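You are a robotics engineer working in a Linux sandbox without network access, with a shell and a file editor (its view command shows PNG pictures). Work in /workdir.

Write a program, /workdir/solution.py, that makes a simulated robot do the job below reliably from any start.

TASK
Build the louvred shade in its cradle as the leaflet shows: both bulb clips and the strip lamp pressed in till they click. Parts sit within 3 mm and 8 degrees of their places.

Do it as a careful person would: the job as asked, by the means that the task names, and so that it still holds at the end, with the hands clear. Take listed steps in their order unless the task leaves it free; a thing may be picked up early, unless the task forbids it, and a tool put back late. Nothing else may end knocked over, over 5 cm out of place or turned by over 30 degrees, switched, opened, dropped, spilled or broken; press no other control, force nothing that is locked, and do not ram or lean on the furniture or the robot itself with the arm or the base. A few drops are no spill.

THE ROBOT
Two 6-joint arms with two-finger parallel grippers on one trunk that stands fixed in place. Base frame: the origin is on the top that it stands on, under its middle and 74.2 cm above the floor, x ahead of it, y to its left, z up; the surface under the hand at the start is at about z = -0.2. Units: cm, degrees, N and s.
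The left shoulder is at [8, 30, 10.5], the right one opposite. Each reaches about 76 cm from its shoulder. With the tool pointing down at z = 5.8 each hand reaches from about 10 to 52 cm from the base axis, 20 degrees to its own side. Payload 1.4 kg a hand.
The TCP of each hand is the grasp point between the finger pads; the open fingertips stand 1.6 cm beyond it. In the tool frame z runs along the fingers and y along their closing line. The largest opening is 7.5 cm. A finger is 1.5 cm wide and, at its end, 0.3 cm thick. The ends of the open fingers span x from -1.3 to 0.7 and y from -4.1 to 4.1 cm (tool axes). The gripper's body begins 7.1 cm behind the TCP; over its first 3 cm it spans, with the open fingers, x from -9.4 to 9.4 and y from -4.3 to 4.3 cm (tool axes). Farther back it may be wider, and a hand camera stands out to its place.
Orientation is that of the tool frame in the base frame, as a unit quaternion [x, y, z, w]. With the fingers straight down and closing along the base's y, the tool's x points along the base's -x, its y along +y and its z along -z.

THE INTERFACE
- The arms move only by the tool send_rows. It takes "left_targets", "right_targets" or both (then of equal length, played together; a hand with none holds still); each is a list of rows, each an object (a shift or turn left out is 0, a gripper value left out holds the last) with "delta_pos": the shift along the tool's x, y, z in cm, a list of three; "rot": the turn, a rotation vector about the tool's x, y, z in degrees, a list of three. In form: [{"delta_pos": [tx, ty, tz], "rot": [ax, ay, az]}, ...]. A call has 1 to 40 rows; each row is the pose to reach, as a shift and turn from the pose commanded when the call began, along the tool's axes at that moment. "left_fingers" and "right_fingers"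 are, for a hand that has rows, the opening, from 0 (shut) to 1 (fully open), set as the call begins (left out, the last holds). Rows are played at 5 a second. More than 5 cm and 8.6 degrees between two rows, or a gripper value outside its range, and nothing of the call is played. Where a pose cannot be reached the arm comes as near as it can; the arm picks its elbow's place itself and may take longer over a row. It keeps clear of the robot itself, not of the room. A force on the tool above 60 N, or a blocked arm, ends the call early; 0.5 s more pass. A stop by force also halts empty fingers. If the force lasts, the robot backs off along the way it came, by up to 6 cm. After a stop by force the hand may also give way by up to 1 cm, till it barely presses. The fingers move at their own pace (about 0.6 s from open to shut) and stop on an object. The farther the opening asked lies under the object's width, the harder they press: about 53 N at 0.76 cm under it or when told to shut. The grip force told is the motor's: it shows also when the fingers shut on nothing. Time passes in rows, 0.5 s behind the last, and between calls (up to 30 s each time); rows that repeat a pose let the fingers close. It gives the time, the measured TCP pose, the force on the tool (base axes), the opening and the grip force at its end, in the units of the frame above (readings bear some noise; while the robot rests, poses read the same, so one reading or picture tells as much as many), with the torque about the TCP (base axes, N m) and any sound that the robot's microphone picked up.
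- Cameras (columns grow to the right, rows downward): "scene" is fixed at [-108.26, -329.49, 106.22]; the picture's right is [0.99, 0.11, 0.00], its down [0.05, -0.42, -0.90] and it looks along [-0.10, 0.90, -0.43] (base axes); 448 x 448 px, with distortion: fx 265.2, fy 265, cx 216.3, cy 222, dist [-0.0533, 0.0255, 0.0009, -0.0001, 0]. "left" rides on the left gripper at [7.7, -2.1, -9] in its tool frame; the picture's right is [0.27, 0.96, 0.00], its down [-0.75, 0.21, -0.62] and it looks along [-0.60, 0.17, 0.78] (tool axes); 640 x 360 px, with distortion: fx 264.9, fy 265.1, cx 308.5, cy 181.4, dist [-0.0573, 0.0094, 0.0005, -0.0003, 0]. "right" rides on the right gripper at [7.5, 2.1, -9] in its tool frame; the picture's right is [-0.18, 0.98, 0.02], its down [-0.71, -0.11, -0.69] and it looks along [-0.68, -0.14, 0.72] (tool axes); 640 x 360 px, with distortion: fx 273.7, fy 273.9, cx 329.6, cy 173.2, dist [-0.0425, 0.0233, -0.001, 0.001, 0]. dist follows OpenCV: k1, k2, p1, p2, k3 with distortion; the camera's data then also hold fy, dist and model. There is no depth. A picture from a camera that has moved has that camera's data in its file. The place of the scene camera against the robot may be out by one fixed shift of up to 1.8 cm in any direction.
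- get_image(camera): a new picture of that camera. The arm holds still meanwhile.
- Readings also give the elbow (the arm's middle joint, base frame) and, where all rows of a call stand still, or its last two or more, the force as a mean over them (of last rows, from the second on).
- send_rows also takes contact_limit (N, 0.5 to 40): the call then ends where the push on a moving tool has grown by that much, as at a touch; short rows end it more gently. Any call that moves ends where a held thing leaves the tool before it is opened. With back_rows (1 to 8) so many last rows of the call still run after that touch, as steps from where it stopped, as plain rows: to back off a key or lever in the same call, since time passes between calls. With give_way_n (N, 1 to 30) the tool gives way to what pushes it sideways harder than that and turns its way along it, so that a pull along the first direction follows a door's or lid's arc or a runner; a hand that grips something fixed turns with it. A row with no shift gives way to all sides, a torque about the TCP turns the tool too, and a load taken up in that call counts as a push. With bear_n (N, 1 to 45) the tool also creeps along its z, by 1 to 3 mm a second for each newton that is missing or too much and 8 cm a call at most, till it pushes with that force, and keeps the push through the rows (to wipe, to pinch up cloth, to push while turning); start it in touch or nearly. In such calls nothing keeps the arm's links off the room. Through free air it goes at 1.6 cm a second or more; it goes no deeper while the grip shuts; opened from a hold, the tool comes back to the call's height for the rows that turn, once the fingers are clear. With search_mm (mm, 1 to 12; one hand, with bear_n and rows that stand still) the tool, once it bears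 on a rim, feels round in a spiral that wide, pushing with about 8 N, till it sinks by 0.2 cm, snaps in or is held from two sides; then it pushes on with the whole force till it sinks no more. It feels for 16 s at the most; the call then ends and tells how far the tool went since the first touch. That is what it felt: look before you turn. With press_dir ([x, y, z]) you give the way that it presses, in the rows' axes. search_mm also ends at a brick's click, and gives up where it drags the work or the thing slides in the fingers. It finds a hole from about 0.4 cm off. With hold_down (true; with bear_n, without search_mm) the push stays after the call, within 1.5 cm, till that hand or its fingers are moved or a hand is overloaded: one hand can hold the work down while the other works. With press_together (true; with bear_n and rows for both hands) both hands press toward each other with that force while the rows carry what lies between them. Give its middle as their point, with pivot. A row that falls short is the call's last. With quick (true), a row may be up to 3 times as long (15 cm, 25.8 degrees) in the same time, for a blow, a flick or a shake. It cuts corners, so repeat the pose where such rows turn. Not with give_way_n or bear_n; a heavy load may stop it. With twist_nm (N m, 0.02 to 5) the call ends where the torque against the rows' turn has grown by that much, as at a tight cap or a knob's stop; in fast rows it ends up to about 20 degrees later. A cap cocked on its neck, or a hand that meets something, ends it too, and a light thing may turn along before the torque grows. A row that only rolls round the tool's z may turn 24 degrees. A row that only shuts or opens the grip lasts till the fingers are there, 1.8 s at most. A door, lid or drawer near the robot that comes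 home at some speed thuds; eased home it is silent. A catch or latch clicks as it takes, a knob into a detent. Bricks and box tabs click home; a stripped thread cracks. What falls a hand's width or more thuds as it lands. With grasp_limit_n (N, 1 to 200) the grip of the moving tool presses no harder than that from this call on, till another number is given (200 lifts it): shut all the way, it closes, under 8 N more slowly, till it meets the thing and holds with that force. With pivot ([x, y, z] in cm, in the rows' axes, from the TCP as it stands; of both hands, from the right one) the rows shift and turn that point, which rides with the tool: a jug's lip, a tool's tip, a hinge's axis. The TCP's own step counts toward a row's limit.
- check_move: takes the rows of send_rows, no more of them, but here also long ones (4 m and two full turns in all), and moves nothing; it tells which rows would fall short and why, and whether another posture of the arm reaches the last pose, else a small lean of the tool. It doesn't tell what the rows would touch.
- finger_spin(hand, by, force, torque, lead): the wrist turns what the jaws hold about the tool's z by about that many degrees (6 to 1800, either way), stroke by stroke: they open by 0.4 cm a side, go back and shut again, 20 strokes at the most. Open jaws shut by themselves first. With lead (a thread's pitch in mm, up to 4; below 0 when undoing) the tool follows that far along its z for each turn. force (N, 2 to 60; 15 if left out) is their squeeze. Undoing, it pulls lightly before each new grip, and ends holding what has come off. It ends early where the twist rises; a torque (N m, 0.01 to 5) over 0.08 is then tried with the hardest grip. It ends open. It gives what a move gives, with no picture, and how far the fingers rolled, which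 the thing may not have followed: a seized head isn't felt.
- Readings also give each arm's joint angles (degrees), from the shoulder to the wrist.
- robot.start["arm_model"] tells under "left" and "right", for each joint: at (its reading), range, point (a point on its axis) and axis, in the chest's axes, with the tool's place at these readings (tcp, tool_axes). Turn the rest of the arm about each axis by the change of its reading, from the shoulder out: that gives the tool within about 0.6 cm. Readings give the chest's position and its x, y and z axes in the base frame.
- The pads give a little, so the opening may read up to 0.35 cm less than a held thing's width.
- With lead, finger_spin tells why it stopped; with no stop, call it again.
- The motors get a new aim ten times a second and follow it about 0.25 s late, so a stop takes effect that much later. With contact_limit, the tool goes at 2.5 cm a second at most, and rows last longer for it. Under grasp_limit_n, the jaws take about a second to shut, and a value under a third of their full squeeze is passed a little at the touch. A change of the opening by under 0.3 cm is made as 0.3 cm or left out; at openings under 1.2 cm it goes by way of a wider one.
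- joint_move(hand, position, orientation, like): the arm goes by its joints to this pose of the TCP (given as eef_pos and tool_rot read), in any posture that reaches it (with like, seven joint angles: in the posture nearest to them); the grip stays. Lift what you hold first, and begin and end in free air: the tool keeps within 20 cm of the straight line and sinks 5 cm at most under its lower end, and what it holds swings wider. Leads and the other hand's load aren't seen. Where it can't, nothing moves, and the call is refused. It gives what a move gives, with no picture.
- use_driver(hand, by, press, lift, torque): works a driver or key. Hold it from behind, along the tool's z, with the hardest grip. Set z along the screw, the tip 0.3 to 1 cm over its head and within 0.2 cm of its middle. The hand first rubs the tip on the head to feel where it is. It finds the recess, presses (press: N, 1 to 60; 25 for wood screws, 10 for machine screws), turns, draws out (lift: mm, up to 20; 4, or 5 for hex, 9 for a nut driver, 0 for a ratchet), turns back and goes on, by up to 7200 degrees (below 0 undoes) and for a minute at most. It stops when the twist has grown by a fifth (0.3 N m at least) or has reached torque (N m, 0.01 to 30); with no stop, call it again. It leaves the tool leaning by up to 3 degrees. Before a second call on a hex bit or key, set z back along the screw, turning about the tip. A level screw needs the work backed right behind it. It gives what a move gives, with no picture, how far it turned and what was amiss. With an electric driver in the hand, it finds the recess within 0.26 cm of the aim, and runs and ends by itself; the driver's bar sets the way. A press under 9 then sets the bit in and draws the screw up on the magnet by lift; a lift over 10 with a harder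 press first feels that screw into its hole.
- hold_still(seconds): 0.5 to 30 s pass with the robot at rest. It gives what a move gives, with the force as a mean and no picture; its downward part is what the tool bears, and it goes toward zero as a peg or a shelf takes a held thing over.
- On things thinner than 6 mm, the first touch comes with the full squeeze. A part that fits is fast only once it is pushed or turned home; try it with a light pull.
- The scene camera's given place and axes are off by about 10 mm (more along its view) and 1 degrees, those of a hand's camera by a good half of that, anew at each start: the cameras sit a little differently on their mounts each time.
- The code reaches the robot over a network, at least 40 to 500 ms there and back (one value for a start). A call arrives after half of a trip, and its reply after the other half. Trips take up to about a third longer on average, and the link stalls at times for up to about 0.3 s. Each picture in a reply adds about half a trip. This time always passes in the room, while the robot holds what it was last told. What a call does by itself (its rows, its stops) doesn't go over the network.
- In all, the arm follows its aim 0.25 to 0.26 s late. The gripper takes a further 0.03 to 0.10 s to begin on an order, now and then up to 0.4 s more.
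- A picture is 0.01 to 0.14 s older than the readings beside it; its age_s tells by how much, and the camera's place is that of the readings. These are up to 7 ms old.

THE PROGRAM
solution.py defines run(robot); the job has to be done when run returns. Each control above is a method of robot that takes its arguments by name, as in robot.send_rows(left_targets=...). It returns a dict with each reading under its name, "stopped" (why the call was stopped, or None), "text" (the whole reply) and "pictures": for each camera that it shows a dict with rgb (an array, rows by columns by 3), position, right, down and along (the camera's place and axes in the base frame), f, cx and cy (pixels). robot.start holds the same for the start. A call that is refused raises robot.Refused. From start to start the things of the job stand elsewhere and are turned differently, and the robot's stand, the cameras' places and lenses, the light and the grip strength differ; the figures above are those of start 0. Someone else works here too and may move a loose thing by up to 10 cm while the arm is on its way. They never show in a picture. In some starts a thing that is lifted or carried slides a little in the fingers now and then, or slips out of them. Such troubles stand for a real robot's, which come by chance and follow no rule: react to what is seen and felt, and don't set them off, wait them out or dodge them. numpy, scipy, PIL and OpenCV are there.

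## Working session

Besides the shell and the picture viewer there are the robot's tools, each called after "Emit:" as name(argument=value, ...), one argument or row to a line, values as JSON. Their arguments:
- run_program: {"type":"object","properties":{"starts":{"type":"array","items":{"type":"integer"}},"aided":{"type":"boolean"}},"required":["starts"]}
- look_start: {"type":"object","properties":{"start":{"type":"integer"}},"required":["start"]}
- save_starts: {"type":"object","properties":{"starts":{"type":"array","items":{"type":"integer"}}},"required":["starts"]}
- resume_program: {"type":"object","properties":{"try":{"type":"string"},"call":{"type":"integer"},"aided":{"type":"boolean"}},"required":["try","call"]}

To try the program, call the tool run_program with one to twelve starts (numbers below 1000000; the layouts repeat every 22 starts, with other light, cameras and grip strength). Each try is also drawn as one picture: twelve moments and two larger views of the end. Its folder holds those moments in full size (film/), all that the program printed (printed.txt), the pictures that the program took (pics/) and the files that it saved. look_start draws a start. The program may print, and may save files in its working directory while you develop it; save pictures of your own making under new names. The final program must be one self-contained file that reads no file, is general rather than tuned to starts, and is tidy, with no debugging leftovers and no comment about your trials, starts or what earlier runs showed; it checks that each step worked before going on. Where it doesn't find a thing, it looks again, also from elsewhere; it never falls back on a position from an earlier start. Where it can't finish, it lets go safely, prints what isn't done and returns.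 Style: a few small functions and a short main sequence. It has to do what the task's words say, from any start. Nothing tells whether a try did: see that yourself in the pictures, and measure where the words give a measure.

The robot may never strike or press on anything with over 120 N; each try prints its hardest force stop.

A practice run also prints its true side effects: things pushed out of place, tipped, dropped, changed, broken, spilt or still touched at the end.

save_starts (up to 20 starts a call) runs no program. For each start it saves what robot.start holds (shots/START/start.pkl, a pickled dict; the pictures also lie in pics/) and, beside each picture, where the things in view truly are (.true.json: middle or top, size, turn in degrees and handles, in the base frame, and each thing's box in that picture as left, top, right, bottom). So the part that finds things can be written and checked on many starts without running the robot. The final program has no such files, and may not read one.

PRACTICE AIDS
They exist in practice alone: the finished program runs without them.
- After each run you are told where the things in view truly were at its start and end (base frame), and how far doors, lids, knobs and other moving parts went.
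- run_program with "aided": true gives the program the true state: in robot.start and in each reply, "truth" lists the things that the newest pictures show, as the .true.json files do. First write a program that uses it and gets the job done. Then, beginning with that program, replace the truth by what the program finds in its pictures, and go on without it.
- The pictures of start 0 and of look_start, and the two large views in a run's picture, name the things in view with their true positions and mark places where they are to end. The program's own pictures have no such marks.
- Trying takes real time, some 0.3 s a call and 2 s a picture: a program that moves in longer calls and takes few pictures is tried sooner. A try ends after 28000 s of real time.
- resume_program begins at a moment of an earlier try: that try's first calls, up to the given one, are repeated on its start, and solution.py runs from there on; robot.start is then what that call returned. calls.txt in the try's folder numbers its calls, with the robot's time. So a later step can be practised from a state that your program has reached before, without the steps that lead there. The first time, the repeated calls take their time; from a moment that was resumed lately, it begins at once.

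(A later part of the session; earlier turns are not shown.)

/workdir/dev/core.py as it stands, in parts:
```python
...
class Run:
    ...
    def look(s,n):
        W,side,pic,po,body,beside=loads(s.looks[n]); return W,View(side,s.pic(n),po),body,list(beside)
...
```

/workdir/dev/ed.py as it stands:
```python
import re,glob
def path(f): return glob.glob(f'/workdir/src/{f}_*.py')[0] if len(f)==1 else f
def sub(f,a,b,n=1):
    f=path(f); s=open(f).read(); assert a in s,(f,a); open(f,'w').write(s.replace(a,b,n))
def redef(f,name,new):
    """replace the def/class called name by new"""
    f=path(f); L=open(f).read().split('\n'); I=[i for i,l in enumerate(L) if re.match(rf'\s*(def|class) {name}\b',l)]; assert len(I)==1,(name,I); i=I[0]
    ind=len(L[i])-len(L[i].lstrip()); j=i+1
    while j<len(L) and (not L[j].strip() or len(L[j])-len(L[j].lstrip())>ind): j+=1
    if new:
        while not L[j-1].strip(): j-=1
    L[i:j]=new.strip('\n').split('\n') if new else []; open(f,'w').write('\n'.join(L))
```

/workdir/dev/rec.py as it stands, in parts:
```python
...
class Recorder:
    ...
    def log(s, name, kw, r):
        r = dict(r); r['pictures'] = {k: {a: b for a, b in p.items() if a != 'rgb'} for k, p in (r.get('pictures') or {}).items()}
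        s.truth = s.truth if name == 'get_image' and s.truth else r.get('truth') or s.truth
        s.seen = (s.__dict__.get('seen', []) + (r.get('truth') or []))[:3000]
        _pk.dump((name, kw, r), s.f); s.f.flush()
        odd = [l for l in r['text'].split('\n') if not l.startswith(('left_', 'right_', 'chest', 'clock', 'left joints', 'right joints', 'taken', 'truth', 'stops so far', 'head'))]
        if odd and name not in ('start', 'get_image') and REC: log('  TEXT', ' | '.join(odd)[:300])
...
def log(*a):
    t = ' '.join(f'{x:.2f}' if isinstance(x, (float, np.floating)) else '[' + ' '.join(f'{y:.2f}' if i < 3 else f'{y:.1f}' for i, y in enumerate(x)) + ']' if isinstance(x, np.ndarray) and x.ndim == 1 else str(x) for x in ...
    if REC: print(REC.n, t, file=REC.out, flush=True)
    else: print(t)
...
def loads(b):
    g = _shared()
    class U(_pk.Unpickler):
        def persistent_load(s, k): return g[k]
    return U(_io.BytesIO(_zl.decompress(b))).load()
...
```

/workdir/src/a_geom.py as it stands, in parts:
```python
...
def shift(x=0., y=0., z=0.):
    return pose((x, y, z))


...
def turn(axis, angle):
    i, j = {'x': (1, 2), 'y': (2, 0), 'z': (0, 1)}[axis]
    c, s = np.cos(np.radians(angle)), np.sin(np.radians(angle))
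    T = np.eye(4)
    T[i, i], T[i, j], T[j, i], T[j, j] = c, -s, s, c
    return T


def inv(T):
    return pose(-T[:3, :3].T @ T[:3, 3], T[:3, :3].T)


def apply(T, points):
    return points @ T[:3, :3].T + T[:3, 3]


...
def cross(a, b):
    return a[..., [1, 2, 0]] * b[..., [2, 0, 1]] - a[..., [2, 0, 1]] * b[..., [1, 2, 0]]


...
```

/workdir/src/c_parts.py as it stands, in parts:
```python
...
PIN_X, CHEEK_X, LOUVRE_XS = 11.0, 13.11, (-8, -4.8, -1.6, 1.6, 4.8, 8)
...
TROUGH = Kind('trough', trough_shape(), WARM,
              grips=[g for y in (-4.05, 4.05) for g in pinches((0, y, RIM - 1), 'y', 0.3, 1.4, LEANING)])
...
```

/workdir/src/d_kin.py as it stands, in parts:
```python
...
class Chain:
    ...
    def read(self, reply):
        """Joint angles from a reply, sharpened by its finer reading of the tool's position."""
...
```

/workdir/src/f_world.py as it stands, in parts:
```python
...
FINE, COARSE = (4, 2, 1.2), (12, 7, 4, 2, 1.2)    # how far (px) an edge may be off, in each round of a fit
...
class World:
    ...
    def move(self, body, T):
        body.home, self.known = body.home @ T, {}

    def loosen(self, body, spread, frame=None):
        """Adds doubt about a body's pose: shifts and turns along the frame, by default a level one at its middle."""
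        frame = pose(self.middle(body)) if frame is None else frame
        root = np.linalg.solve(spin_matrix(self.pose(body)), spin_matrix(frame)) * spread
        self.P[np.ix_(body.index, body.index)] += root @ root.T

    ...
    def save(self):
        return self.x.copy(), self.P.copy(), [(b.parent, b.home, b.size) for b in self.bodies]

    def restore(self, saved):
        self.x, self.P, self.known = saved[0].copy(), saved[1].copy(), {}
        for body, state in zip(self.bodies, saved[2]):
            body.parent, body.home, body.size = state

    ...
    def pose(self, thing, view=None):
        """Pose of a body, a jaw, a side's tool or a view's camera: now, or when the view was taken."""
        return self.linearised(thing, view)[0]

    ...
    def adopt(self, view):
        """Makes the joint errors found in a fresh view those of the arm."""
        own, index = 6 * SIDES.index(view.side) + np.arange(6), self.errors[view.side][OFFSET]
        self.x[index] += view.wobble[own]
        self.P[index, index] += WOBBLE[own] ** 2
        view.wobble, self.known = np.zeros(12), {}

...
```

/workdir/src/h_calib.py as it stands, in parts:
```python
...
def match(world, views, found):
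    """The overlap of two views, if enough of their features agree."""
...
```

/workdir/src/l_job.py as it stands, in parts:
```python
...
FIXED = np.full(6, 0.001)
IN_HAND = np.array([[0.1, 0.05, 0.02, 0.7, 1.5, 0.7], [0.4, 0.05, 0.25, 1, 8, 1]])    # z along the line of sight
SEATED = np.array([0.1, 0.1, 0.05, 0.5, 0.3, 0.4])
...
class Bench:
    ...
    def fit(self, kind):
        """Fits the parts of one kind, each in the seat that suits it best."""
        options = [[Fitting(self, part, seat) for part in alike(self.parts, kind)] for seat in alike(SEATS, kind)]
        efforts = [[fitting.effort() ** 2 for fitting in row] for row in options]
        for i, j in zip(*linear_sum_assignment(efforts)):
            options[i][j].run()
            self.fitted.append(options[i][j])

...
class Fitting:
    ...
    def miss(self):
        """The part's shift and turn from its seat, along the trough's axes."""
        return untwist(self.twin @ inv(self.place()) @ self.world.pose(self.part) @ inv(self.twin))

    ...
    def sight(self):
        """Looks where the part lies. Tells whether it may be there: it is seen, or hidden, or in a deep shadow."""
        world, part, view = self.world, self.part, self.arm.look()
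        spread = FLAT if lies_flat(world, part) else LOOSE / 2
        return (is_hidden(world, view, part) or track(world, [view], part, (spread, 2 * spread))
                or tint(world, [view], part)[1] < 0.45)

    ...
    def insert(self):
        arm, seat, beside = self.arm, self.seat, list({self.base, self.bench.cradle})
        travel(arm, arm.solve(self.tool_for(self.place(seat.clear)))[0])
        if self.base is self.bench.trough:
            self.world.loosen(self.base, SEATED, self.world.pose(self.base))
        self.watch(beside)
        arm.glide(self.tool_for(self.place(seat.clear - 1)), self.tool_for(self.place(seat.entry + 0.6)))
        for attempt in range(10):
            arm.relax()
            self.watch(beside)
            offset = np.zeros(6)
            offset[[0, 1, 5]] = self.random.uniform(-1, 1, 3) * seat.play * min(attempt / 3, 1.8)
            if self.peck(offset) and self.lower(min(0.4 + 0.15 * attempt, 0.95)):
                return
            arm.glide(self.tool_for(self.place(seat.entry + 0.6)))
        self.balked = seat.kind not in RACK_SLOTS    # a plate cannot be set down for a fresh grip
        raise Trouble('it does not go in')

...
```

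```bash
cd /workdir && cat src/f_world.py src/e_view.py
```

```text
# ---------------------------------------------------------------- the estimate of arms and things

SIDES = ('left', 'right')
# Errors of an arm: joint offsets, sag per N m, gear play, shift of its base, camera mount, finger gap.
OFFSET, SAG, PLAY, BASE, MOUNT, GAP = (slice(*s) for s in ((0, 6), (6, 12), (12, 18), (18, 21), (21, 27), (27, 28)))
ARM_MEAN = np.r_[[0] * 6, [0.04] * 3, [0.25] * 3, [0.13] * 6, [0] * 9, -0.12]
ARM_SPREAD = np.r_[[1.5] * 3, [3] * 3, [0.03] * 3, [0.15] * 3, [0.08] * 6, [0.2] * 3, 0.5, 0.5, 1, [0.5] * 3, 0.03]
WOBBLE = np.tile([0.04, 0.04, 0.04, 0.08, 0.08, 0.08], 2)    # joint error of a single picture
FINE, COARSE = (4, 2, 1.2), (12, 7, 4, 2, 1.2)    # how far (px) an edge may be off, in each round of a fit


def spin_matrix(T):
    """How shifts and turns (degrees) along the axes of T move a body, about the origin (6 x 6)."""
    R = T[:3, :3]
    return np.block([[R, np.radians(cross(T[:3, 3], R.T).T)], [np.zeros((3, 3)), np.radians(R)]])


class Body:
    """A thing whose pose is kept relative to its parent: another body, a hand's side, or None."""

    def __init__(self, kind, index):
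        self.kind, self.shape, self.index = kind, kind and kind.shape, index
        self.parent = self.home = self.size = None


class Jaw:
    """A finger, or with no direction the body of the gripper."""

    def __init__(self, side, direction, shape):
        self.side, self.direction, self.shape, self.size = side, direction, shape, 1


class World:
    """Mean and covariance of the arms' errors, the kit's scale and the poses of the bodies.

    Poses are in the table's frame, on which the robot's stand sits a little high or askew.
    """

    def __init__(self):
        self.chains = {side: Chain(side) for side in SIDES}
        self.mounts, self.postures, self.known, self.bodies = {}, {}, {}, []
        self.x = np.r_[1, ARM_MEAN, ARM_MEAN]
        self.P = np.diag(np.r_[0.05, ARM_SPREAD, ARM_SPREAD] ** 2)
        self.errors = {side: 1 + len(ARM_MEAN) * i + np.arange(len(ARM_MEAN)) for i, side in enumerate(SIDES)}
        self.jaws = {side: [Jaw(side, d, shape) for d, shape in HAND.items()] for side in SIDES}
        self.stand = self.add(None)
        self.put(self.stand, None, shift(z=0.4), [0.001, 0.001, 0.6, 0.5, 0.5, 0.001])

    def add(self, kind):
        self.bodies.append(Body(kind, len(self.x) + np.arange(6)))
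        self.x = np.pad(self.x, (0, 6))
        self.P = np.pad(self.P, (0, 6))
        self.P[-6:, -6:] = np.eye(6)
        self.known = {}
        return self.bodies[-1]

    def put(self, body, parent, T, spread, frame=None):
        """Takes the body to be at T, riding on parent, give or take spread."""
        body.parent, body.home = parent, inv(self.pose(parent)) @ T
        self.x[body.index], self.known = 0, {}
        self.P[body.index, :] = self.P[:, body.index] = 0
        self.loosen(body, spread, frame)

    def move(self, body, T):
        body.home, self.known = body.home @ T, {}

    def loosen(self, body, spread, frame=None):
        """Adds doubt about a body's pose: shifts and turns along the frame, by default a level one at its middle."""
        frame = pose(self.middle(body)) if frame is None else frame
        root = np.linalg.solve(spin_matrix(self.pose(body)), spin_matrix(frame)) * spread
        self.P[np.ix_(body.index, body.index)] += root @ root.T

    def middle(self, body):
        return apply(self.pose(body), body.shape.middle * self.size(body) if body.shape else np.zeros(3))

    def save(self):
        return self.x.copy(), self.P.copy(), [(b.parent, b.home, b.size) for b in self.bodies]

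    def restore(self, saved):
        self.x, self.P, self.known = saved[0].copy(), saved[1].copy(), {}
        for body, state in zip(self.bodies, saved[2]):
            body.parent, body.home, body.size = state

    def note(self, postures):
        self.postures, self.known = postures, {}

    @property
    def scale(self):
        return self.x[0]

    def size(self, thing):
        return thing.size or self.scale

    def sized_pose(self, thing):
        return self.pose(thing) * np.r_[[self.size(thing)] * 3, 1]

    def located(self):
        return [b for b in self.bodies if b.shape and b.home is not None]

    def solids(self):
        return self.located() + sum(self.jaws.values(), [])

    def misreading(self, side, load):
        """True joint angles minus their readings."""
        e = self.x[self.errors[side]]
        return e[OFFSET] + e[SAG] * load + e[PLAY] * np.tanh(load / 0.2)

    def base(self, side):
        return self.pose(self.stand) @ pose(self.x[self.errors[side][BASE]])

    def mount(self, side):
        return self.mounts[side] @ twist(self.x[self.errors[side][MOUNT]])

    def pose(self, thing, view=None):
        """Pose of a body, a jaw, a side's tool or a view's camera: now, or when the view was taken."""
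        return self.linearised(thing, view)[0]

    def linearised(self, thing, view):
        """Pose of a thing, and its motion per unit of the state and of the view's wobble."""
        if (thing, view) not in self.known:
            self.known[thing, view] = self.derive(thing, view)
        T, J = self.known[thing, view]
        return T, J.copy()

    def derive(self, thing, view):
        postures = view.postures if view else self.postures
        if thing is None:
            return np.eye(4), np.zeros((6, len(self.x) + 12))
        if isinstance(thing, Body):
            T, J = self.linearised(thing.parent, view)
            T = T @ thing.home @ pose(self.x[thing.index[:3]])
            J[:, thing.index] = spin_matrix(T)
            return T @ twist(self.x[thing.index] * [0, 0, 0, 1, 1, 1]), J
        if isinstance(thing, View):
            T, J = self.linearised(thing.side, thing)
            T = T @ self.mount(thing.side)
            J[:, self.errors[thing.side][MOUNT]] = spin_matrix(T)
            return T, J
        if isinstance(thing, Jaw):
            T, J = self.linearised(thing.side, view)
            i = self.errors[thing.side][GAP][0]
            J[:3, i] = T[:3, 1] * thing.direction / 2
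            return T @ shift(y=thing.direction * (postures[thing.side][2] + self.x[i]) / 2), J
        (q, load, _), index, own = postures[thing], self.errors[thing], 6 * SIDES.index(thing) + np.arange(6)
        q = q + self.misreading(thing, load) + (view.wobble[own] if view else 0)
        base, J = self.base(thing), self.linearised(self.stand, None)[1]
        S = spin_matrix(base) @ self.chains[thing].screws(q)
        J[:, index[OFFSET]] = J[:, len(self.x) + own] = S
        J[:, index[SAG]], J[:, index[PLAY]], J[:3, index[BASE]] = S * load, S * np.tanh(load / 0.2), base[:3, :3]
        return base @ self.chains[thing].tool(q), J

    def in_sight(self, view, points, own=None, solids=None):
        """Which of the points are in the picture and not hidden."""
        C = self.pose(view)
        seen = view.shows(apply(inv(C), points))
        for thing in self.solids() if solids is None else solids:
            if seen.any():
                back, size = inv(self.pose(thing, view)), self.size(thing)
                margin = 0.06 if isinstance(thing, Jaw) and thing is not own else -0.02
                seen[seen] = ~thing.shape.hides(apply(back, C[:3, 3]) / size, apply(back, points[seen]) / size, margin)
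        return seen

    def adjust(self, views, measure, blurs):
        """Moves the estimate to agree with the views. measure(blur) gives the evidence for one round."""
        n, prior, certainty = len(self.x), self.x.copy(), np.linalg.inv(self.P)
        columns = {v: np.r_[:n, n + 12 * i:n + 12 * i + 12] for i, v in enumerate(views)}
        for blur in blurs:
            evidence = measure(blur)
            for fade in (1, 0.8, 0.6):
                H = np.diag(np.r_[np.zeros(n), np.tile(WOBBLE ** -2, len(views))])
                H[:n, :n] = certainty
                g = H @ np.concatenate([prior - self.x] + [-v.wobble for v in views])
                for item in evidence:
                    rows, misses, motions = item.equations(self, blur * fade)
                    A = np.zeros((rows.shape[1], len(H)))
                    for view, motion in motions:
                        A[:, columns[view]] += motion
                    used = np.nonzero(A.any(0))[0]
                    A = A[:, used]
                    H[np.ix_(used, used)] += A.T @ (rows.T @ rows) @ A
                    g[used] += A.T @ (rows.T @ misses)
                step = np.linalg.solve(H, g)
                self.x, self.known = self.x + step[:n], {}
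                for view in views:
                    view.wobble = view.wobble + step[columns[view][n:]]
        self.P = np.linalg.inv(H)[:n, :n]

    def fit(self, views, things, blurs=FINE):
        def measure(blur):
            outlines = [Outline(self, v, t, int(2.5 * blur) + 1) for v in views for t in things]
            return [o for o in outlines if len(o.points) > 5]
        self.adjust(views, measure, blurs)

    def adopt(self, view):
        """Makes the joint errors found in a fresh view those of the arm."""
        own, index = 6 * SIDES.index(view.side) + np.arange(6), self.errors[view.side][OFFSET]
        self.x[index] += view.wobble[own]
        self.P[index, index] += WOBBLE[own] ** 2
        view.wobble, self.known = np.zeros(12), {}

    def support(self, views, thing, ends=False):
        """How well the pictures bear out the thing's edges, or those of its ends (0 by chance, 1 at best)."""
        outlines = [Outline(self, view, thing, 6) for view in views]
        weights = np.concatenate([o.light * (o.crosswise | (not ends)) for o in outlines])
        return np.concatenate([o.marks() for o in outlines]) @ weights / (weights.sum() + 10)


class Outline:
    """Evidence: the visible edge points of a thing in one view, and the picture's edges near them."""

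    def __init__(self, world, view, thing, reach):
        self.view, self.thing = view, thing
        shape, size = thing.shape, world.size(thing)
        T = world.pose(thing, view)
        M = inv(world.pose(view)) @ T
        i = shape.facing(inv(M)[:3, 3] / size)
        uv = view.pixels(apply(M, shape.points[i] * size))
        run = view.pixels(apply(M, (shape.points[i] + shape.tangents[i] * shape.step) * size)) - uv
        keep = np.diff(np.cumsum(np.minimum(norm(run) / 3, 1)).astype(int), prepend=0) > 0
        keep[keep] = world.in_sight(view, apply(T, shape.points[i[keep]] * size), thing)
        self.points, self.uv, self.normal = shape.points[i[keep]], uv[keep], unit(run[keep])[:, ::-1] * [1, -1]
        self.crosswise = abs(shape.tangents[i[keep]] @ shape.axis) < 0.7
        self.offset, self.clear, self.light = np.zeros((0, 1)), np.zeros((0, 1)), np.zeros(0)
        if keep.any():
            self.offset, self.clear = view.edges_near(self.uv, self.normal, reach)
            self.light = sample(view.light, self.uv)

    def marks(self):
        hit = np.max(self.clear * np.exp(-0.5 * self.offset ** 2), 1)
        return hit - 0.2 * (self.clear.sum(1) - hit)

    def equations(self, world, blur):
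        (C, camera_motion), (T, motion) = world.linearised(self.view, None), world.linearised(self.thing, self.view)
        arm = self.points @ T[:3, :3].T
        points = arm * world.size(self.thing) + T[:3, 3]
        local = apply(inv(C), points)
        miss = self.offset - np.sum((self.view.pixels(local) - self.uv) * self.normal, 1)[:, None]
        odds = self.clear * np.exp(-0.5 * (miss / blur) ** 2)
        total = odds.sum(1) + 1e-9
        trust = total / (total + 0.25)
        weight = np.sqrt(trust / (1.5 + trust.sum() / 100)) / max(0.6 * blur, 0.6)
        slope = self.normal * self.view.focal / local[:, 2:]
        slope = np.c_[slope, -np.sum(slope * local[:, :2], 1) / local[:, 2]] @ C[:3, :3].T
        rows = np.c_[slope, cross(points, slope), np.sum(slope * arm, 1)]
        growth = np.eye(1, motion.shape[1]) * (self.thing.size is None)
        return (rows * weight[:, None], np.sum(odds * miss, 1) / total * weight,
                [(self.view, np.vstack([motion - camera_motion, growth]))])


class Overlap:
    """Evidence: rays of two views that point at the same spots, and so have to meet."""

    def __init__(self, views, rays):
        self.views, self.rays = views, rays

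    def equations(self, world, blur):
        (A, motion_a), (B, motion_b) = (world.linearised(v, None) for v in self.views)
        a, b, t = self.rays[0] @ A[:3, :3].T, self.rays[1] @ B[:3, :3].T, A[:3, 3] - B[:3, 3]
        per_pixel = np.hypot(norm(cross(a, t)), norm(cross(b, t))) / self.views[0].focal[0]
        n = cross(a, b)
        miss = n @ t / per_pixel
        n -= np.outer(n @ t, t) / (t @ t)
        weight = 1 / (1 + (miss / blur) ** 2) / max(blur, 0.6)
        rows = np.c_[n, cross(a, cross(b, t)) + cross(A[:3, 3], n)] * (weight / per_pixel)[:, None]
        return rows, -miss * weight, list(zip(self.views, (motion_a, -motion_b)))


# ---------------------------------------------------------------- pictures

OPPONENT = np.float32([[0.33, 0.34, 0.33], [0.9, -0.9, 0], [0.35, 0.35, -0.7]])


def sample(image, uv):
    uv = uv.astype(np.float32)
    out = cv2.remap(image, uv.reshape(len(uv), -1, 2), None, cv2.INTER_LINEAR)
    return out.reshape(uv.shape[:-1] + image.shape[2:])


class View:
    """One picture of a hand camera, with the state of both arms when it was taken."""

    def __init__(self, side, picture, postures, white=1):
        self.side, self.postures = side, postures
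        self.rgb = np.asarray(picture['rgb'], np.uint8)
        self.grey = white * np.percentile(self.rgb[::4, ::4].mean(2), 50)
        brightest = cv2.dilate(cv2.blur(self.rgb, (3, 3)), np.ones((11, 11))).mean(2)
        self.light = np.float32(np.clip(2.5 * brightest / np.mean(self.grey) - 0.5, 0.05, 1))    # low in deep shadow
        self.focal = np.array([picture['f'], picture.get('fy', picture['f'])])
        self.centre = np.array([picture['cx'], picture['cy']])
        self.lens = np.array(picture.get('dist', [0] * 5), float)
        self.size = np.array(self.rgb.shape[1::-1])
        self.wobble, self.edges = np.zeros(12), None
        colour = cv2.GaussianBlur(cv2.transform(self.rgb.astype(np.float32), 32 * OPPONENT), (0, 0), 0.7)
        self.colour = colour.astype(np.int16)
        self.grain = np.percentile(norm(cv2.Sobel(colour, -1, 1, 0, scale=1 / 8)[::3, ::3]), 40) + 5

    def pixels(self, points):
        """Where points, given in the camera's axes, show in the picture."""
        xy = np.clip(points[..., :2] / np.maximum(points[..., 2:], 0.01), -1.8, 1.8)
        k1, k2, p1, p2, _ = self.lens
        r2 = np.minimum(np.sum(xy * xy, -1, keepdims=True), 3)
        bend = 1 + k1 * r2 + k2 * r2 * r2 + 2 * (xy @ [p2, p1])[..., None]
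        return (xy * bend + r2 * [p2, p1]) * self.focal + self.centre

    def shows(self, points):
        uv = self.pixels(points)
        return (points[..., 2] > 2) & np.all((uv > 3) & (uv < self.size - 4), -1)

    def rays(self, uv):
        xy = cv2.undistortPoints(((uv - self.centre) / self.focal)[:, None], np.eye(3), self.lens)
        return unit(np.c_[xy[:, 0], np.ones(len(uv))])

    def edges_near(self, uv, normal, reach):
        """Offsets (px) and clearness (0 to 1) of the picture's edges along each point's normal."""
        tangent = normal[:, ::-1] * [1, -1]
        steps = np.arange(-reach - 2, reach + 3)
        grid = (uv[:, None, None] + steps[:, None, None] * normal[:, None, None]
                + np.array([-1.5, 0, 1.5])[:, None] * tangent[:, None, None])
        before, on, after = np.moveaxis(sample(self.colour, grid).astype(np.float32), 2, 0)
        profile = before + on + after
        across, lengthwise = norm(profile[:, 2:] - profile[:, :-2]) / 6, norm(after - before)[:, 2:-2] / 3
        left, mid, right = across[:, :-2], across[:, 1:-1], across[:, 2:]
        strength = np.maximum(mid - 1.3 * lengthwise, 0) * ((mid > left) & (mid >= right))
        offset = steps[2:-2] + np.clip(0.5 * (right - left) / (2 * mid - left - right + 1e-6), -0.5, 0.5)
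        clear = strength ** 2 / (strength ** 2 + (3 * self.grain) ** 2)
        best = np.argsort(-clear, 1)[:, :2 + reach // 2]
        return np.take_along_axis(offset, best, 1), np.take_along_axis(clear, best, 1)
```

```bash
cd /workdir && sed -n 1,40p dev/v.py; python dev/v.py 022_start19 500 504 507 511 cols=2 2>&1 | tail -3
```

```text
"""v.py run n n n ... [z=1] [cols=3] [raw=1] [crop=x,y,w,h]"""
exec(open('/workdir/dev/core.py').read())
o=dict(z=1,cols=3,raw=0,crop=None); ims=[]; lab=[]
for a in sys.argv[1:]:
    if '=' in a: o[a.split('=')[0]]=eval(a.split('=')[1])
for a in sys.argv[1:]:
    if '=' in a: continue
    if '_' in a: R=Run(a); continue
    n=int(a); z=o['z']
    if n in R.looks and not o['raw']:
        W,v,b,bs=R.look(n); im=overlay(W,v,[b]+bs,z)
    else: im=cv2.resize(bright(R.pic(n)['rgb']),None,fx=z,fy=z,interpolation=cv2.INTER_CUBIC if z>1 else cv2.INTER_AREA)
    im=im[::-1,::-1]
    if o['crop']: x,y,w,h=[int(c*z) for c in o['crop']]; im=im[y:y+h,x:x+w]
    ims.append(im); lab.append(n)
montage(ims,'/workdir/pics/m.png',o['cols'],1,lab,flip=False)
```

View /workdir/pics/m.png

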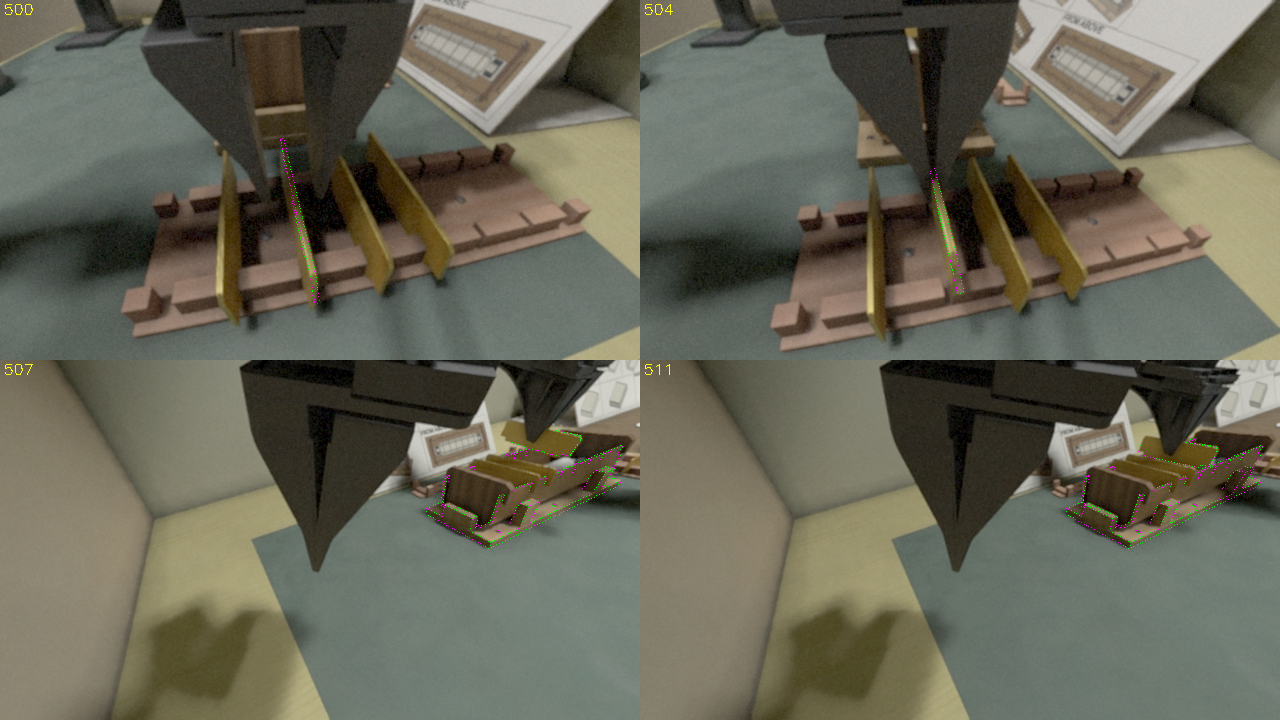

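```bash
cd /workdir && cat dev/core.py dev/t20.py; grep -n "def log_truth" -A22 dev/*.py | cut -c1-200 | head -60
```

```text
import sys,pickle,time,glob,os,json; sys.path.insert(0,'/workdir/dev')
os.environ.setdefault('OPENBLAS_NUM_THREADS','1')
from show import *
for f in sorted(glob.glob('/workdir/src/*.py'))+['/workdir/dev/rec.py']: exec(compile(open(f).read(),f,'exec'))
DEV={}
def stream(f):
    f=open(f,'rb'); L=[]
    while True:
        try: L.append(pickle.load(f))
        except Exception: return L
def readlog(run): return stream(f'{run}/log.pkl')
def getpic(run,L,n,side):
    p=dict(L[n][2]['pictures'][side]); k=sum(side in e[2]['pictures'] for e in L[n+1:]); fs=sorted(glob.glob(f'{run}/pics/*_{side}.png'),key=lambda f:int(os.path.basename(f).split('_')[0])); p['rgb']=cv2.imread(fs[-1-k])[...,::-1].copy(); return p
class Run:
    def __init__(s,name):
        s.d=glob.glob(f'/workdir/runs/{name}*')[0] if not os.path.isdir(f'/workdir/runs/{name}') else f'/workdir/runs/{name}'; s.L=readlog(s.d); s.looks=dict(stream(s.d+'/looks.pkl'))
        m=__import__('re').search(r"'call': (\d+)",open(s.d+'/solution.py').read()); s.n0=int(m[1]) if m else 0
    def pic(s,n):
        side=list(s.L[n-s.n0][2]['pictures'])[0]; return getpic(s.d,s.L,n-s.n0,side)
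    def look(s,n):
        W,side,pic,po,body,beside=loads(s.looks[n]); return W,View(side,s.pic(n),po),body,list(beside)
    def ck(s,i): return loads(open(glob.glob(f'{s.d}/ck{i}_*.pkl')[0],'rb').read())
def survey_of(name):
    R=Run(name); b=R.ck(0); views=[]
    for n,side,po,wob in pickle.load(open(R.d+'/survey.pkl','rb')):
        v=View(side,R.pic(n),po,b.arms[SIDES.index(side)].white); v.wobble=wob; v.n=n; views.append(v)
    th=[]
    for e in R.L[:n+1]:
        for t in e[2].get('truth') or []:
            if not any(t['name']==o['name'] and norm(np.array(t['centre'])-o['centre'])<.6 for o in th): th.append(t)
    return R,b,views,th
def crop_to(W,v,things,im,z,pad=25):
    uv=np.vstack([v.pixels(apply(inv(W.pose(v))@W.sized_pose(t),t.shape.corners)) for t in things]); lo=np.clip(uv.min(0)-pad,0,v.size-20)*z; hi=np.clip(uv.max(0)+pad,20,v.size)*z
    return im[int(lo[1]):int(hi[1]),int(lo[0]):int(hi[0])]
def at_look(name,n):
    """(run, bench, fitting) as they were after the look n"""
    R=Run(name); i=max(int(f.split('/ck')[1].split('_')[0]) for f in glob.glob(R.d+'/ck*') if int(f.split('_')[-1][:-4])<n); b=R.ck(i)
    W,v,body,_=R.look(n); w=b.world; mp=dict(zip(W.bodies,w.bodies)); x,P,st=W.save(); w.restore((x,P,[(mp.get(p,p),h,s) for p,h,s in st])); w.note(W.postures)
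    for a in b.arms: a.reading,a.torque,a.gap=W.postures[a.side]
    f=Fitting(b,b.parts[i],SEATS[i]); a=b.arms[SIDES.index(v.side)]; f.plan=Plan(0,a,min(f.part.kind.grips,key=lambda g:abs(g.width*w.scale-a.gap))._replace(width=a.gap),4,None); f.view=v
    return R,b,f
def views_between(R,b,a,z):
    """all views taken between two calls, with postures rebuilt from the control log"""
    C=stream(R.d+'/ctl.pkl'); out=[]
    for n in range(a,z+1):
        if R.L[n][0]!='get_image': continue
        po={}
        for arm in b.arms:
            c=[c for c in C if c['side']==arm.side and c['n']<n][-1]
            po[arm.side]=(c['r'],c['w']-STIFFNESS*(c['aims'][-1]-c['r']),R.L[c['n']][2][arm.side+'_finger_gap'])
        side=R.L[n][1]['camera']; v=View(side,R.pic(n),po,b.arms[SIDES.index(side)].white); v.n=n; out.append(v)
    return out
def tile(im,w=380,h=300):
    s=min(w/im.shape[1],h/im.shape[0]); im=cv2.resize(im,None,fx=s,fy=s,interpolation=cv2.INTER_AREA); c=np.zeros((h,w,3),np.uint8); c[:im.shape[0],:im.shape[1]]=im[:h,:w]; return c
"""re-track recorded looks with the present code; print where a slide wins or comes close"""
import warnings; warnings.simplefilter('ignore')
exec(open('/workdir/dev/core.py').read())
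S=[]
def log_view(world, views, body, beside, scores, start): S[:]=scores
for run in sys.argv[1:]:
    run,*rng=run.split(':'); R=Run(run); t0=time.time(); k=0; out=[]; ns=sorted(R.looks)
    for n in ns:
        if n+1 in R.looks or rng and not int(rng[0])<=n<=int(rng[1]): continue
        W,v,body,beside=R.look(n); views=[v]
        if n-1 in R.looks: views=[R.look(n-1)[1],v]
        W.x,W.P=W.before[0].copy(),W.before[1].astype(float)+1e-7*np.eye(len(W.x)); W.known={}; T=W.pose(body)
        if body.parent in SIDES: track(W,views,body,IN_HAND,W.pose(body.parent)@shift(z=0.7)@turn('y',-33),beside)
        else: sp=FLAT if lies_flat(W,body) else LOOSE/2; track(W,views,body,(sp,2*sp))
        k+=1
        if len(S)>3 and max(S[3:])>max(S[:3])-0.01: out.append(f"{n}{body.kind.name[:3]}{'H'*(body.parent in SIDES)} {max(S[:3]):.2f}/{max(S[3:]):.2f} d{untwist(inv(T)@W.pose(body))[:3]@body.shape.axis:.1f}")
    print(run,k,f'{time.time()-t0:.0f}s',' | '.join(out))
dev/rec.py:31:def log_truth(f):
dev/rec.py-32-    tr = [t for t in REC.truth if t['name'].endswith('trough')]; ps = [t for t in REC.truth if t['name'].endswith(f.part.kind.name) or f.part.kind.name in t['name']]
dev/rec.py-33-    if not tr or not ps: return ''
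dev/rec.py-34-    m = apply(inv(f.world.pose(f.world.stand)), f.world.middle(f.part)); p = min(ps, key=lambda t: norm(t['centre'] - m)); t = tr[0]
dev/rec.py-35-    if p is t: return f"T{t['centre']} {t['yaw']} {t['tilt']}"
dev/rec.py-36-    R = getattr(f.world, 'gauge', np.eye(3)) @ f.world.pose(f.base)[:3, :3]; s = f.world.scale
dev/rec.py-37-    d = (np.array(p['centre']) - t['centre']) @ R + [-f.seat.x * s, 0, (RIM / 2 - f.seat.z - f.part.shape.middle[2]) * s]
dev/rec.py-38-    return f"T({d[0]:.2f} {d[1]:.2f} {d[2]:.2f} y{(p['yaw'] - t['yaw'] + 90) % 180 - 90:.0f} t{p['tilt']})"
dev/rec.py-39-def overlay(world, view, things, z=1.5, g=0.6):
dev/rec.py-40-    im = cv2.resize(np.uint8(255 * (np.arange(256) / 255) ** g)[view.rgb], None, fx=z, fy=z, interpolation=cv2.INTER_CUBIC)
dev/rec.py-41-    for t in things:
dev/rec.py-42-        o = Outline(world, view, t, 6)
dev/rec.py-43-        for (u, v), m in zip(o.uv, o.marks()):
dev/rec.py-44-            cv2.circle(im, (int((u + .5) * z), int((v + .5) * z)), 1 if z > 1.6 else 0, (0, 255, 0) if m > 0.3 else (255, 0, 255), -1)
dev/rec.py-45-    return im
dev/rec.py-46-def _shared():
dev/rec.py-47-    g = {k: v for k, v in globals().items() if isinstance(v, (Kind, Shape)) or isinstance(v, type) and v.__module__ == Kind.__module__}
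dev/rec.py-48-    g.update({k + '.shape': v.shape for k, v in list(g.items()) if isinstance(v, Kind)}); g.update({f'HAND{k}': v for k, v in HAND.items()}); g['robot'] = REC
dev/rec.py-49-    return g
dev/rec.py-50-def dumps(o):
dev/rec.py-51-    ids = {id(v): k for k, v in _shared().items() if v is not None}; b = _io.BytesIO()
dev/rec.py-52-    class P(_pk.Pickler):
dev/rec.py-53-        def persistent_id(s, o): return ids.get(id(o))
```

```bash
cd /workdir && cat > dev/t22.py <<'EOF'
"""in-hand deviation of plates from the pads' plane, against the error of the estimate"""
import warnings,re; warnings.simplefilter('ignore')
exec(open('/workdir/dev/core.py').read())
A=[]
for run in sys.argv[1:]:
    run=os.path.basename(run); R=Run(run); rows=[]; idx=0
    for line in open(R.d+'/log.txt'):
        w=line.split()
        if w[1]=='===': idx=int(w[2])
        m=re.match(r'(\d+) in hand \[.*?\] \[(.*?)\] T\((\S+) (\S+) (\S+) y(\S+) t(\S+)\)',line)
        if not m or idx<7: continue
        n=int(m[1]); miss=np.array(m[2].split(),float)
        if miss[2]>2.6 or n not in R.looks: continue
        W,side,pic,po,body,beside=loads(R.looks[n]); T=inv(W.pose(body.parent))@W.pose(body)
        sg=np.sign(W.pose(body.parent)[:3,1]@W.pose([b for b in beside if b.kind is TROUGH][0])[:3,0])
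        nrm=T[:3,0]*np.sign(T[1,0]); c=apply(T,body.shape.middle*W.scale)
        rows.append((idx,c[1],np.degrees(nrm[2]),-np.degrees(nrm[0]),(miss[0]-float(m[3]))*sg,-(miss[5]-float(m[6])),body.parent=='left'))
    if not rows: continue
    r=np.array(rows); per=np.array([r[r[:,0]==i].mean(0) for i in np.unique(r[:,0])]); A.append(per)
    print(run[:3],run[9:],len(r),'dev y %.2f rx %.1f rz %.1f'%tuple(per[:,1:4].mean(0)),'sd %.2f %.1f %.1f'%tuple(per[:,1:4].std(0)),'| err x %.2f yaw %.1f'%tuple(per[:,4:6].mean(0)),'sd %.2f %.1f'%tuple(per[:,4:6].std(0)),'L%.0f'%per[:,6].sum())
A=np.vstack(A); A=A[abs(A[:,2])<3]; print(len(A),A.mean(0).round(2),A.std(0).round(2)); print(np.corrcoef(A.T)[1:4,4:6].round(2))
print('if nominal:',(A[:,4]-A[:,1]).std().round(3),(A[:,5]-A[:,3]).std().round(2))
EOF
python dev/t22.py runs/019_* runs/021_* runs/022_* 2>&1 | tail -30
```

```text
019 11 10 dev y -0.03 rx 0.2 rz -0.2 sd 0.01 0.1 0.1 | err x -0.05 yaw 0.7 sd 0.02 0.4 L0
019 12 6 dev y -0.02 rx 0.2 rz 0.0 sd 0.01 0.1 0.1 | err x -3.19 yaw 0.0 sd 2.63 0.3 L0
019 2 17 dev y -0.02 rx -0.1 rz -0.5 sd 0.02 0.1 0.2 | err x 0.03 yaw -0.0 sd 0.02 0.2 L0
019 4 36 dev y -0.06 rx 1.5 rz 0.4 sd 0.04 0.9 0.2 | err x -0.03 yaw 0.7 sd 0.07 0.4 L0
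019 9 7 dev y -0.03 rx 0.1 rz 0.0 sd 0.01 0.1 0.1 | err x -0.05 yaw 1.0 sd 0.03 0.1 L0
021 17 6 dev y -0.02 rx 0.2 rz 0.1 sd 0.01 0.1 0.2 | err x 0.01 yaw 0.6 sd 0.03 0.4 L0
021 18 11 dev y -0.02 rx 0.1 rz -0.0 sd 0.01 0.2 0.1 | err x -0.04 yaw -0.2 sd 0.02 0.3 L0
021 19 2 dev y -0.02 rx 0.1 rz 0.1 sd 0.00 0.2 0.1 | err x 0.04 yaw 0.0 sd 0.00 0.2 L0
021 20 6 dev y 0.02 rx 0.3 rz 0.0 sd 0.00 0.1 0.1 | err x -0.00 yaw -0.1 sd 0.04 0.1 L6
022 0 9 dev y -0.04 rx 0.1 rz -0.3 sd 0.01 0.1 0.2 | err x -0.00 yaw 0.6 sd 0.07 0.2 L0
022 1 8 dev y -0.02 rx 0.2 rz -0.1 sd 0.01 0.1 0.1 | err x 0.01 yaw 0.1 sd 0.03 0.1 L0
022 13 9 dev y -0.02 rx 0.1 rz -0.1 sd 0.01 0.2 0.2 | err x 0.02 yaw 0.2 sd 0.02 0.3 L0
022 15 6 dev y -0.05 rx 0.2 rz -0.3 sd 0.01 0.3 0.1 | err x -0.01 yaw 0.4 sd 0.03 0.3 L0
022 16 6 dev y 0.01 rx 0.3 rz 0.1 sd 0.00 0.1 0.1 | err x 0.01 yaw 0.5 sd 0.03 0.3 L0
022 19 52 dev y -0.08 rx 2.7 rz -0.2 sd 0.09 3.2 0.3 | err x -0.11 yaw 0.0 sd 0.07 0.2 L0
82 [ 9.4  -0.02  0.25 -0.06 -0.24  0.32  0.07] [1.72 0.02 0.47 0.26 1.09 0.46 0.26]
[[-0.07 -0.48]
 [ 0.02  0.29]
 [-0.02  0.25]]
if nominal: 1.096 0.46
```

```bash
cd /workdir && cat > dev/t23.py <<'EOF'
"""variants of the in-hand fit, from the nominal grip"""
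import warnings,re; warnings.simplefilter('ignore')
exec(open('/workdir/dev/core.py').read())
V={'nom':None,'a':[0.1,0.05,0.02,0.7,1.5,0.7],'b':[0.1,0.05,0.02,0.1,1.5,0.7],'c':[0.1,0.01,0.02,0.1,1.5,0.7],'d':[0.1,0.05,0.02,0.1,1.5,0.1],'e':[0.1,0.001,0.02,0.01,1.5,0.01]}
A=[]
for run in sys.argv[1:]:
    run=os.path.basename(run); R=Run(run); rows=[]; idx=0; cnt={}
    for line in open(R.d+'/log.txt'):
        w=line.split()
        if w[1]=='===': idx=int(w[2])
        m=re.match(r'(\d+) in hand \[.*?\] \[(.*?)\] T\((\S+) (\S+) (\S+) y(\S+) t(\S+)\)',line)
        if not m or idx<7: continue
        n=int(m[1]); miss=np.array(m[2].split(),float)
        if miss[2]>2.6 or n not in R.looks or abs(miss[0]-float(m[3]))>1: continue
        cnt[idx]=cnt.get(idx,0)+1
        if cnt[idx]>2: continue
        W,v,body,beside=R.look(n); views=[R.look(n-1)[1],v]; tr=[b for b in beside if b.kind is TROUGH][0]
        def rel(): 
            T=inv(W.pose(tr))@W.pose(body); return np.array([apply(T,body.shape.middle*W.scale)[0],np.degrees(np.arctan(T[1,0]/T[0,0]))])
        sg=np.sign(W.pose(body.parent)[:3,1]@W.pose(tr)[:3,0])
        r0=rel(); seat=min(LOUVRE_XS,key=lambda x:abs(x*W.scale-r0[0]))*W.scale; true=np.array([seat+float(m[3]),float(m[6])])
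        out=[(r0-true)*[sg,1]]
        W.x,W.P=W.before[0].copy(),W.before[1].astype(float)+1e-7*np.eye(len(W.x)); W.known={}
        tool=W.pose(body.parent); T=inv(tool)@W.pose(body); nrm=T[:3,0]*np.sign(T[1,0])
        Q=pose([0,0,0],Rotation.from_rotvec(np.cross(nrm,[0,1,0])).as_matrix())@T; Q[1,3]=0
        W.move(body,inv(T)@Q); st=W.save()
        for k,sp in V.items():
            W.restore(st)
            for v in views: v.wobble=np.zeros(12)
            if sp: W.loosen(body,np.array(sp),tool@shift(z=0.7)@turn('y',-33))
            W.fit(views,[body,*beside] if sp else beside,FINE)
            for v in views: W.adopt(v)
            out.append((rel()-true)*[sg,1])
        rows.append(out)
    if not rows: continue
    r=np.array(rows); A.append(r); print(run[:3],run[9:],len(r),' | '.join('%.2f %.1f'%tuple(x) for x in r.mean(0)))
A=np.vstack(A); print(['rec',*V]); print('mean',A.mean(0).T.round(3)); print('sd',A.std(0).T.round(3))
EOF
time python dev/t23.py runs/019_* runs/021_* runs/022_* 2>&1 | tail -30
```

```text
019 11 7 -0.06 -0.7 | -0.02 -1.0 | -0.06 -0.9 | -0.06 -0.8 | -0.05 -0.7 | -0.06 -0.9 | -0.04 -1.0
019 12 2 0.01 -0.5 | 0.04 -0.3 | 0.01 -0.5 | 0.02 -0.4 | 0.02 -0.3 | 0.02 -0.4 | 0.02 -0.5
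019 2 9 0.04 -0.0 | 0.06 -0.4 | 0.04 -0.0 | 0.03 -0.1 | 0.05 0.0 | 0.03 -0.2 | 0.05 -0.3
019 4 10 -0.02 -0.7 | 0.05 -0.1 | 0.02 -0.5 | 0.04 -0.3 | 0.04 -0.2 | 0.04 -0.2 | 0.05 -0.2
019 9 7 -0.05 -1.0 | -0.01 -0.9 | -0.05 -1.0 | -0.04 -1.0 | -0.03 -0.8 | -0.04 -1.0 | -0.03 -1.1
021 17 6 0.02 -0.6 | 0.04 -0.5 | 0.02 -0.7 | 0.02 -0.6 | 0.03 -0.5 | 0.02 -0.6 | 0.03 -0.6
021 18 7 -0.05 0.2 | -0.04 0.2 | -0.06 0.1 | -0.05 0.2 | -0.05 0.2 | -0.06 0.2 | -0.05 0.1
021 19 2 0.04 0.0 | 0.06 0.2 | 0.03 -0.1 | 0.04 0.1 | 0.04 0.1 | 0.04 0.1 | 0.05 0.1
021 20 6 0.00 0.1 | -0.02 0.2 | -0.00 0.1 | 0.00 0.2 | -0.01 0.1 | 0.00 0.2 | -0.01 0.2
022 0 8 -0.01 -0.6 | 0.02 -1.0 | -0.01 -0.6 | -0.01 -0.7 | 0.00 -0.5 | -0.02 -0.8 | 0.01 -1.0
022 1 7 -0.01 -0.1 | 0.01 -0.2 | -0.01 -0.2 | -0.00 -0.1 | 0.00 -0.1 | -0.01 -0.2 | 0.00 -0.2
022 13 8 0.03 -0.2 | 0.05 -0.3 | 0.02 -0.3 | 0.02 -0.3 | 0.03 -0.1 | 0.02 -0.3 | 0.04 -0.3
022 15 6 -0.01 -0.4 | 0.04 -0.7 | -0.01 -0.4 | -0.01 -0.4 | 0.01 -0.2 | -0.02 -0.6 | 0.02 -0.7
022 16 6 0.01 -0.5 | 0.00 -0.3 | 0.01 -0.5 | 0.01 -0.4 | 0.01 -0.5 | 0.01 -0.4 | 0.00 -0.4
022 19 4 -0.14 0.1 | -0.03 0.2 | -0.06 0.2 | -0.05 0.3 | -0.05 0.4 | -0.05 0.2 | -0.04 0.2
['rec', 'nom', 'a', 'b', 'c', 'd', 'e']
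mean [[-0.01  0.02 -0.01 -0.    0.   -0.01  0.01]
 [-0.35 -0.38 -0.37 -0.32 -0.23 -0.37 -0.41]]
sd [[0.06 0.05 0.05 0.05 0.05 0.05 0.05]
 [0.47 0.48 0.46 0.45 0.42 0.46 0.5 ]]
real	1m5.399s
user	1m4.916s
sys	0m0.378s
```

```bash
cd /workdir && python - <<'EOF'
import sys; sys.path.insert(0,'dev')
from ed import *
sub('l',"IN_HAND = np.array([[0.1, 0.05, 0.02, 0.7, 1.5, 0.7], [0.4, 0.05, 0.25, 1, 8, 1]])    # z along the line of sight",
"# How a held part may have crept or slipped, with z along the line of sight. The pads keep it in their plane.\nIN_HAND = np.array([[0.1, 0.015, 0.02, 0.12, 1.5, 0.7], [0.4, 0.015, 0.25, 0.12, 8, 0.7]])")
sub('l',"seat.play * min(attempt / 3, 1.8)","seat.play * np.minimum(attempt / 3, (3, 1.8, 1.8))")
EOF
cat runs/022_start0/printed.txt | cut -c1-150; grep -n "===" runs/022_start0/log.txt | cut -c1-100 | head -7; dev/l 022_start19 205 328 "view|scan" 50
```

```text
clip: it found no way there; nothing moved
clip: it is not where it was
clip: it does not go in
clip: it does not go in
clip: there is no way to move it
The shade is built.
23:66 === 0 trough cpu 56
40:92 === 1 reflector cpu 57
57:120 === 2 clip cpu 59
89:164 === 3 clip cpu 62
255:577 === 4 lamp cpu 92
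277:606 === 5 cheek cpu 93
294:636 === 6 cheek cpu 96
205 === 3 clip cpu 63
205 TROUBLE there is no way to move it
223 find clip .43 .38 [48.96 -17.26 .62]
223 plan 2 right 23.77 4.78 [22.00 -13.13 .89 110.4 29.6 -110.4] cpu 66
225 seen [-.01 .02 0 0 0 0]
229 grip [.02 -.10 .06 .4 0 -.1] 2.75 2.78
230 load .79
231 in hand [-.02 -.05 0 -.6 -.8 -.4]
231 plan 2 right 11.11 4.78 [22.00 -13.13 .89 110.4 29.6 -110.4] cpu 67
233 in hand [.03 .02 .02 -.1 .7 .1]
239 plan 1 right 48.40 4.78 [17.53 -8.26 .15 -10.5 6.0 119.6] cpu 68
240   TEXT right hand out of reach, approached as far as the arm can: row 8 (row 8: the arm would meet the robot's body; short by .3 cm and 2.0 degrees)
241 TROUBLE the arm fell short
241 plan 1 right 58.66 4.78 [17.65 -8.47 .30 -20.9 12.1 118.6] cpu 68
243 seen [.06 -.02 -.04 -.1 0 -.1]
246   TEXT right hand out of reach, approached as far as the arm can: row 4 (row 4: the arm would meet the robot's body; short by .9 cm and 0 degrees)
247 grip [-.62 .16 -1.45 -.3 -.4 .2] 4.75 2.78
247 TROUBLE the fingers missed it
250 route 13 -.08
265 find clip .56 .38 [20.60 -14.16 .55]
265 plan 2 right 19.32 4.78 [22.00 -14.58 .89 -110.4 29.6 110.4] cpu 71
267 seen [0 -.04 0 0 0 0]
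271 grip [.10 .06 -.08 -.2 .3 -.1] 2.75 2.78
272 load .31
273 in hand [-.02 -.06 -.02 -.5 -1.2 -.2]
273 plan 2 right 8.65 4.78 [22.00 -14.58 .89 -110.4 29.6 110.4] cpu 72
275 in hand =
281 plan 1 left 44.49 4.78 [22.47 10.49 .15 10.5 6.0 -119.6] cpu 73
285 seen [-.13 .33 .11 .2 0 .3]
289 grip [-.05 .01 -.04 .2 0 .4] 2.75 2.78
290 load 1.05
291 in hand [-.04 .02 -.03 -.5 .1 .7]
291 plan 1 left 24.68 4.78 [22.47 10.49 .15 10.5 6.0 -119.6] cpu 73
293 in hand [-.22 .08 .37 -.3 -1.5 .3]
299 plan 0 right 17.85 4.78 [38.77 -14.81 1.59 -.2 .1 -86.5] cpu 73
303 seen [-.60 -.08 .10 0 0 -.2]
307 grip [.04 .14 .01 -.2 -.1 -.1] 2.75 2.78
308 load .81
309 in hand =
312 in hand [-.02 -.05 -.03 .2 .3 -.6] [.21 -.10 6.55 0 -.4 .5] T(.35 -.10 6.64 y0 t0)
316 in hand = [-.04 -.04 1.78 0 -.1 .1] T(.14 -.10 1.85 y-1 t0)
318 lined 2 [-.03 0 0 .6 .6 0] 1.80
319 peck [.01 -.05 .47 -1.4 -.8 0] T(.04 .01 .65 y-1 t2)
320 down [-.01 -.06 .09 0 0 .2] T(.04 -.09 .25 y0 t0)
321 press 8 [-.01 -.02 .11 .1 .1 .2] T(.04 -.09 .25 y0 t0)
322 press 16 [-.01 -.03 .14 .1 0 .2] T(.04 -.09 .25 y0 t0)
323 press 24 [-.06 .13 .35 .5 .2 .2] T(.04 -.09 .25 y0 t0)
324 press 32 [-.07 -.19 -.09 -.3 -.1 .4] T(.04 -.09 .25 y0 t0)
325   TEXT heard: snap
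325 press 40 [-.04 -.15 -.20 -.3 -.2 .3] T(.04 .01 .15 y0 t0)
```

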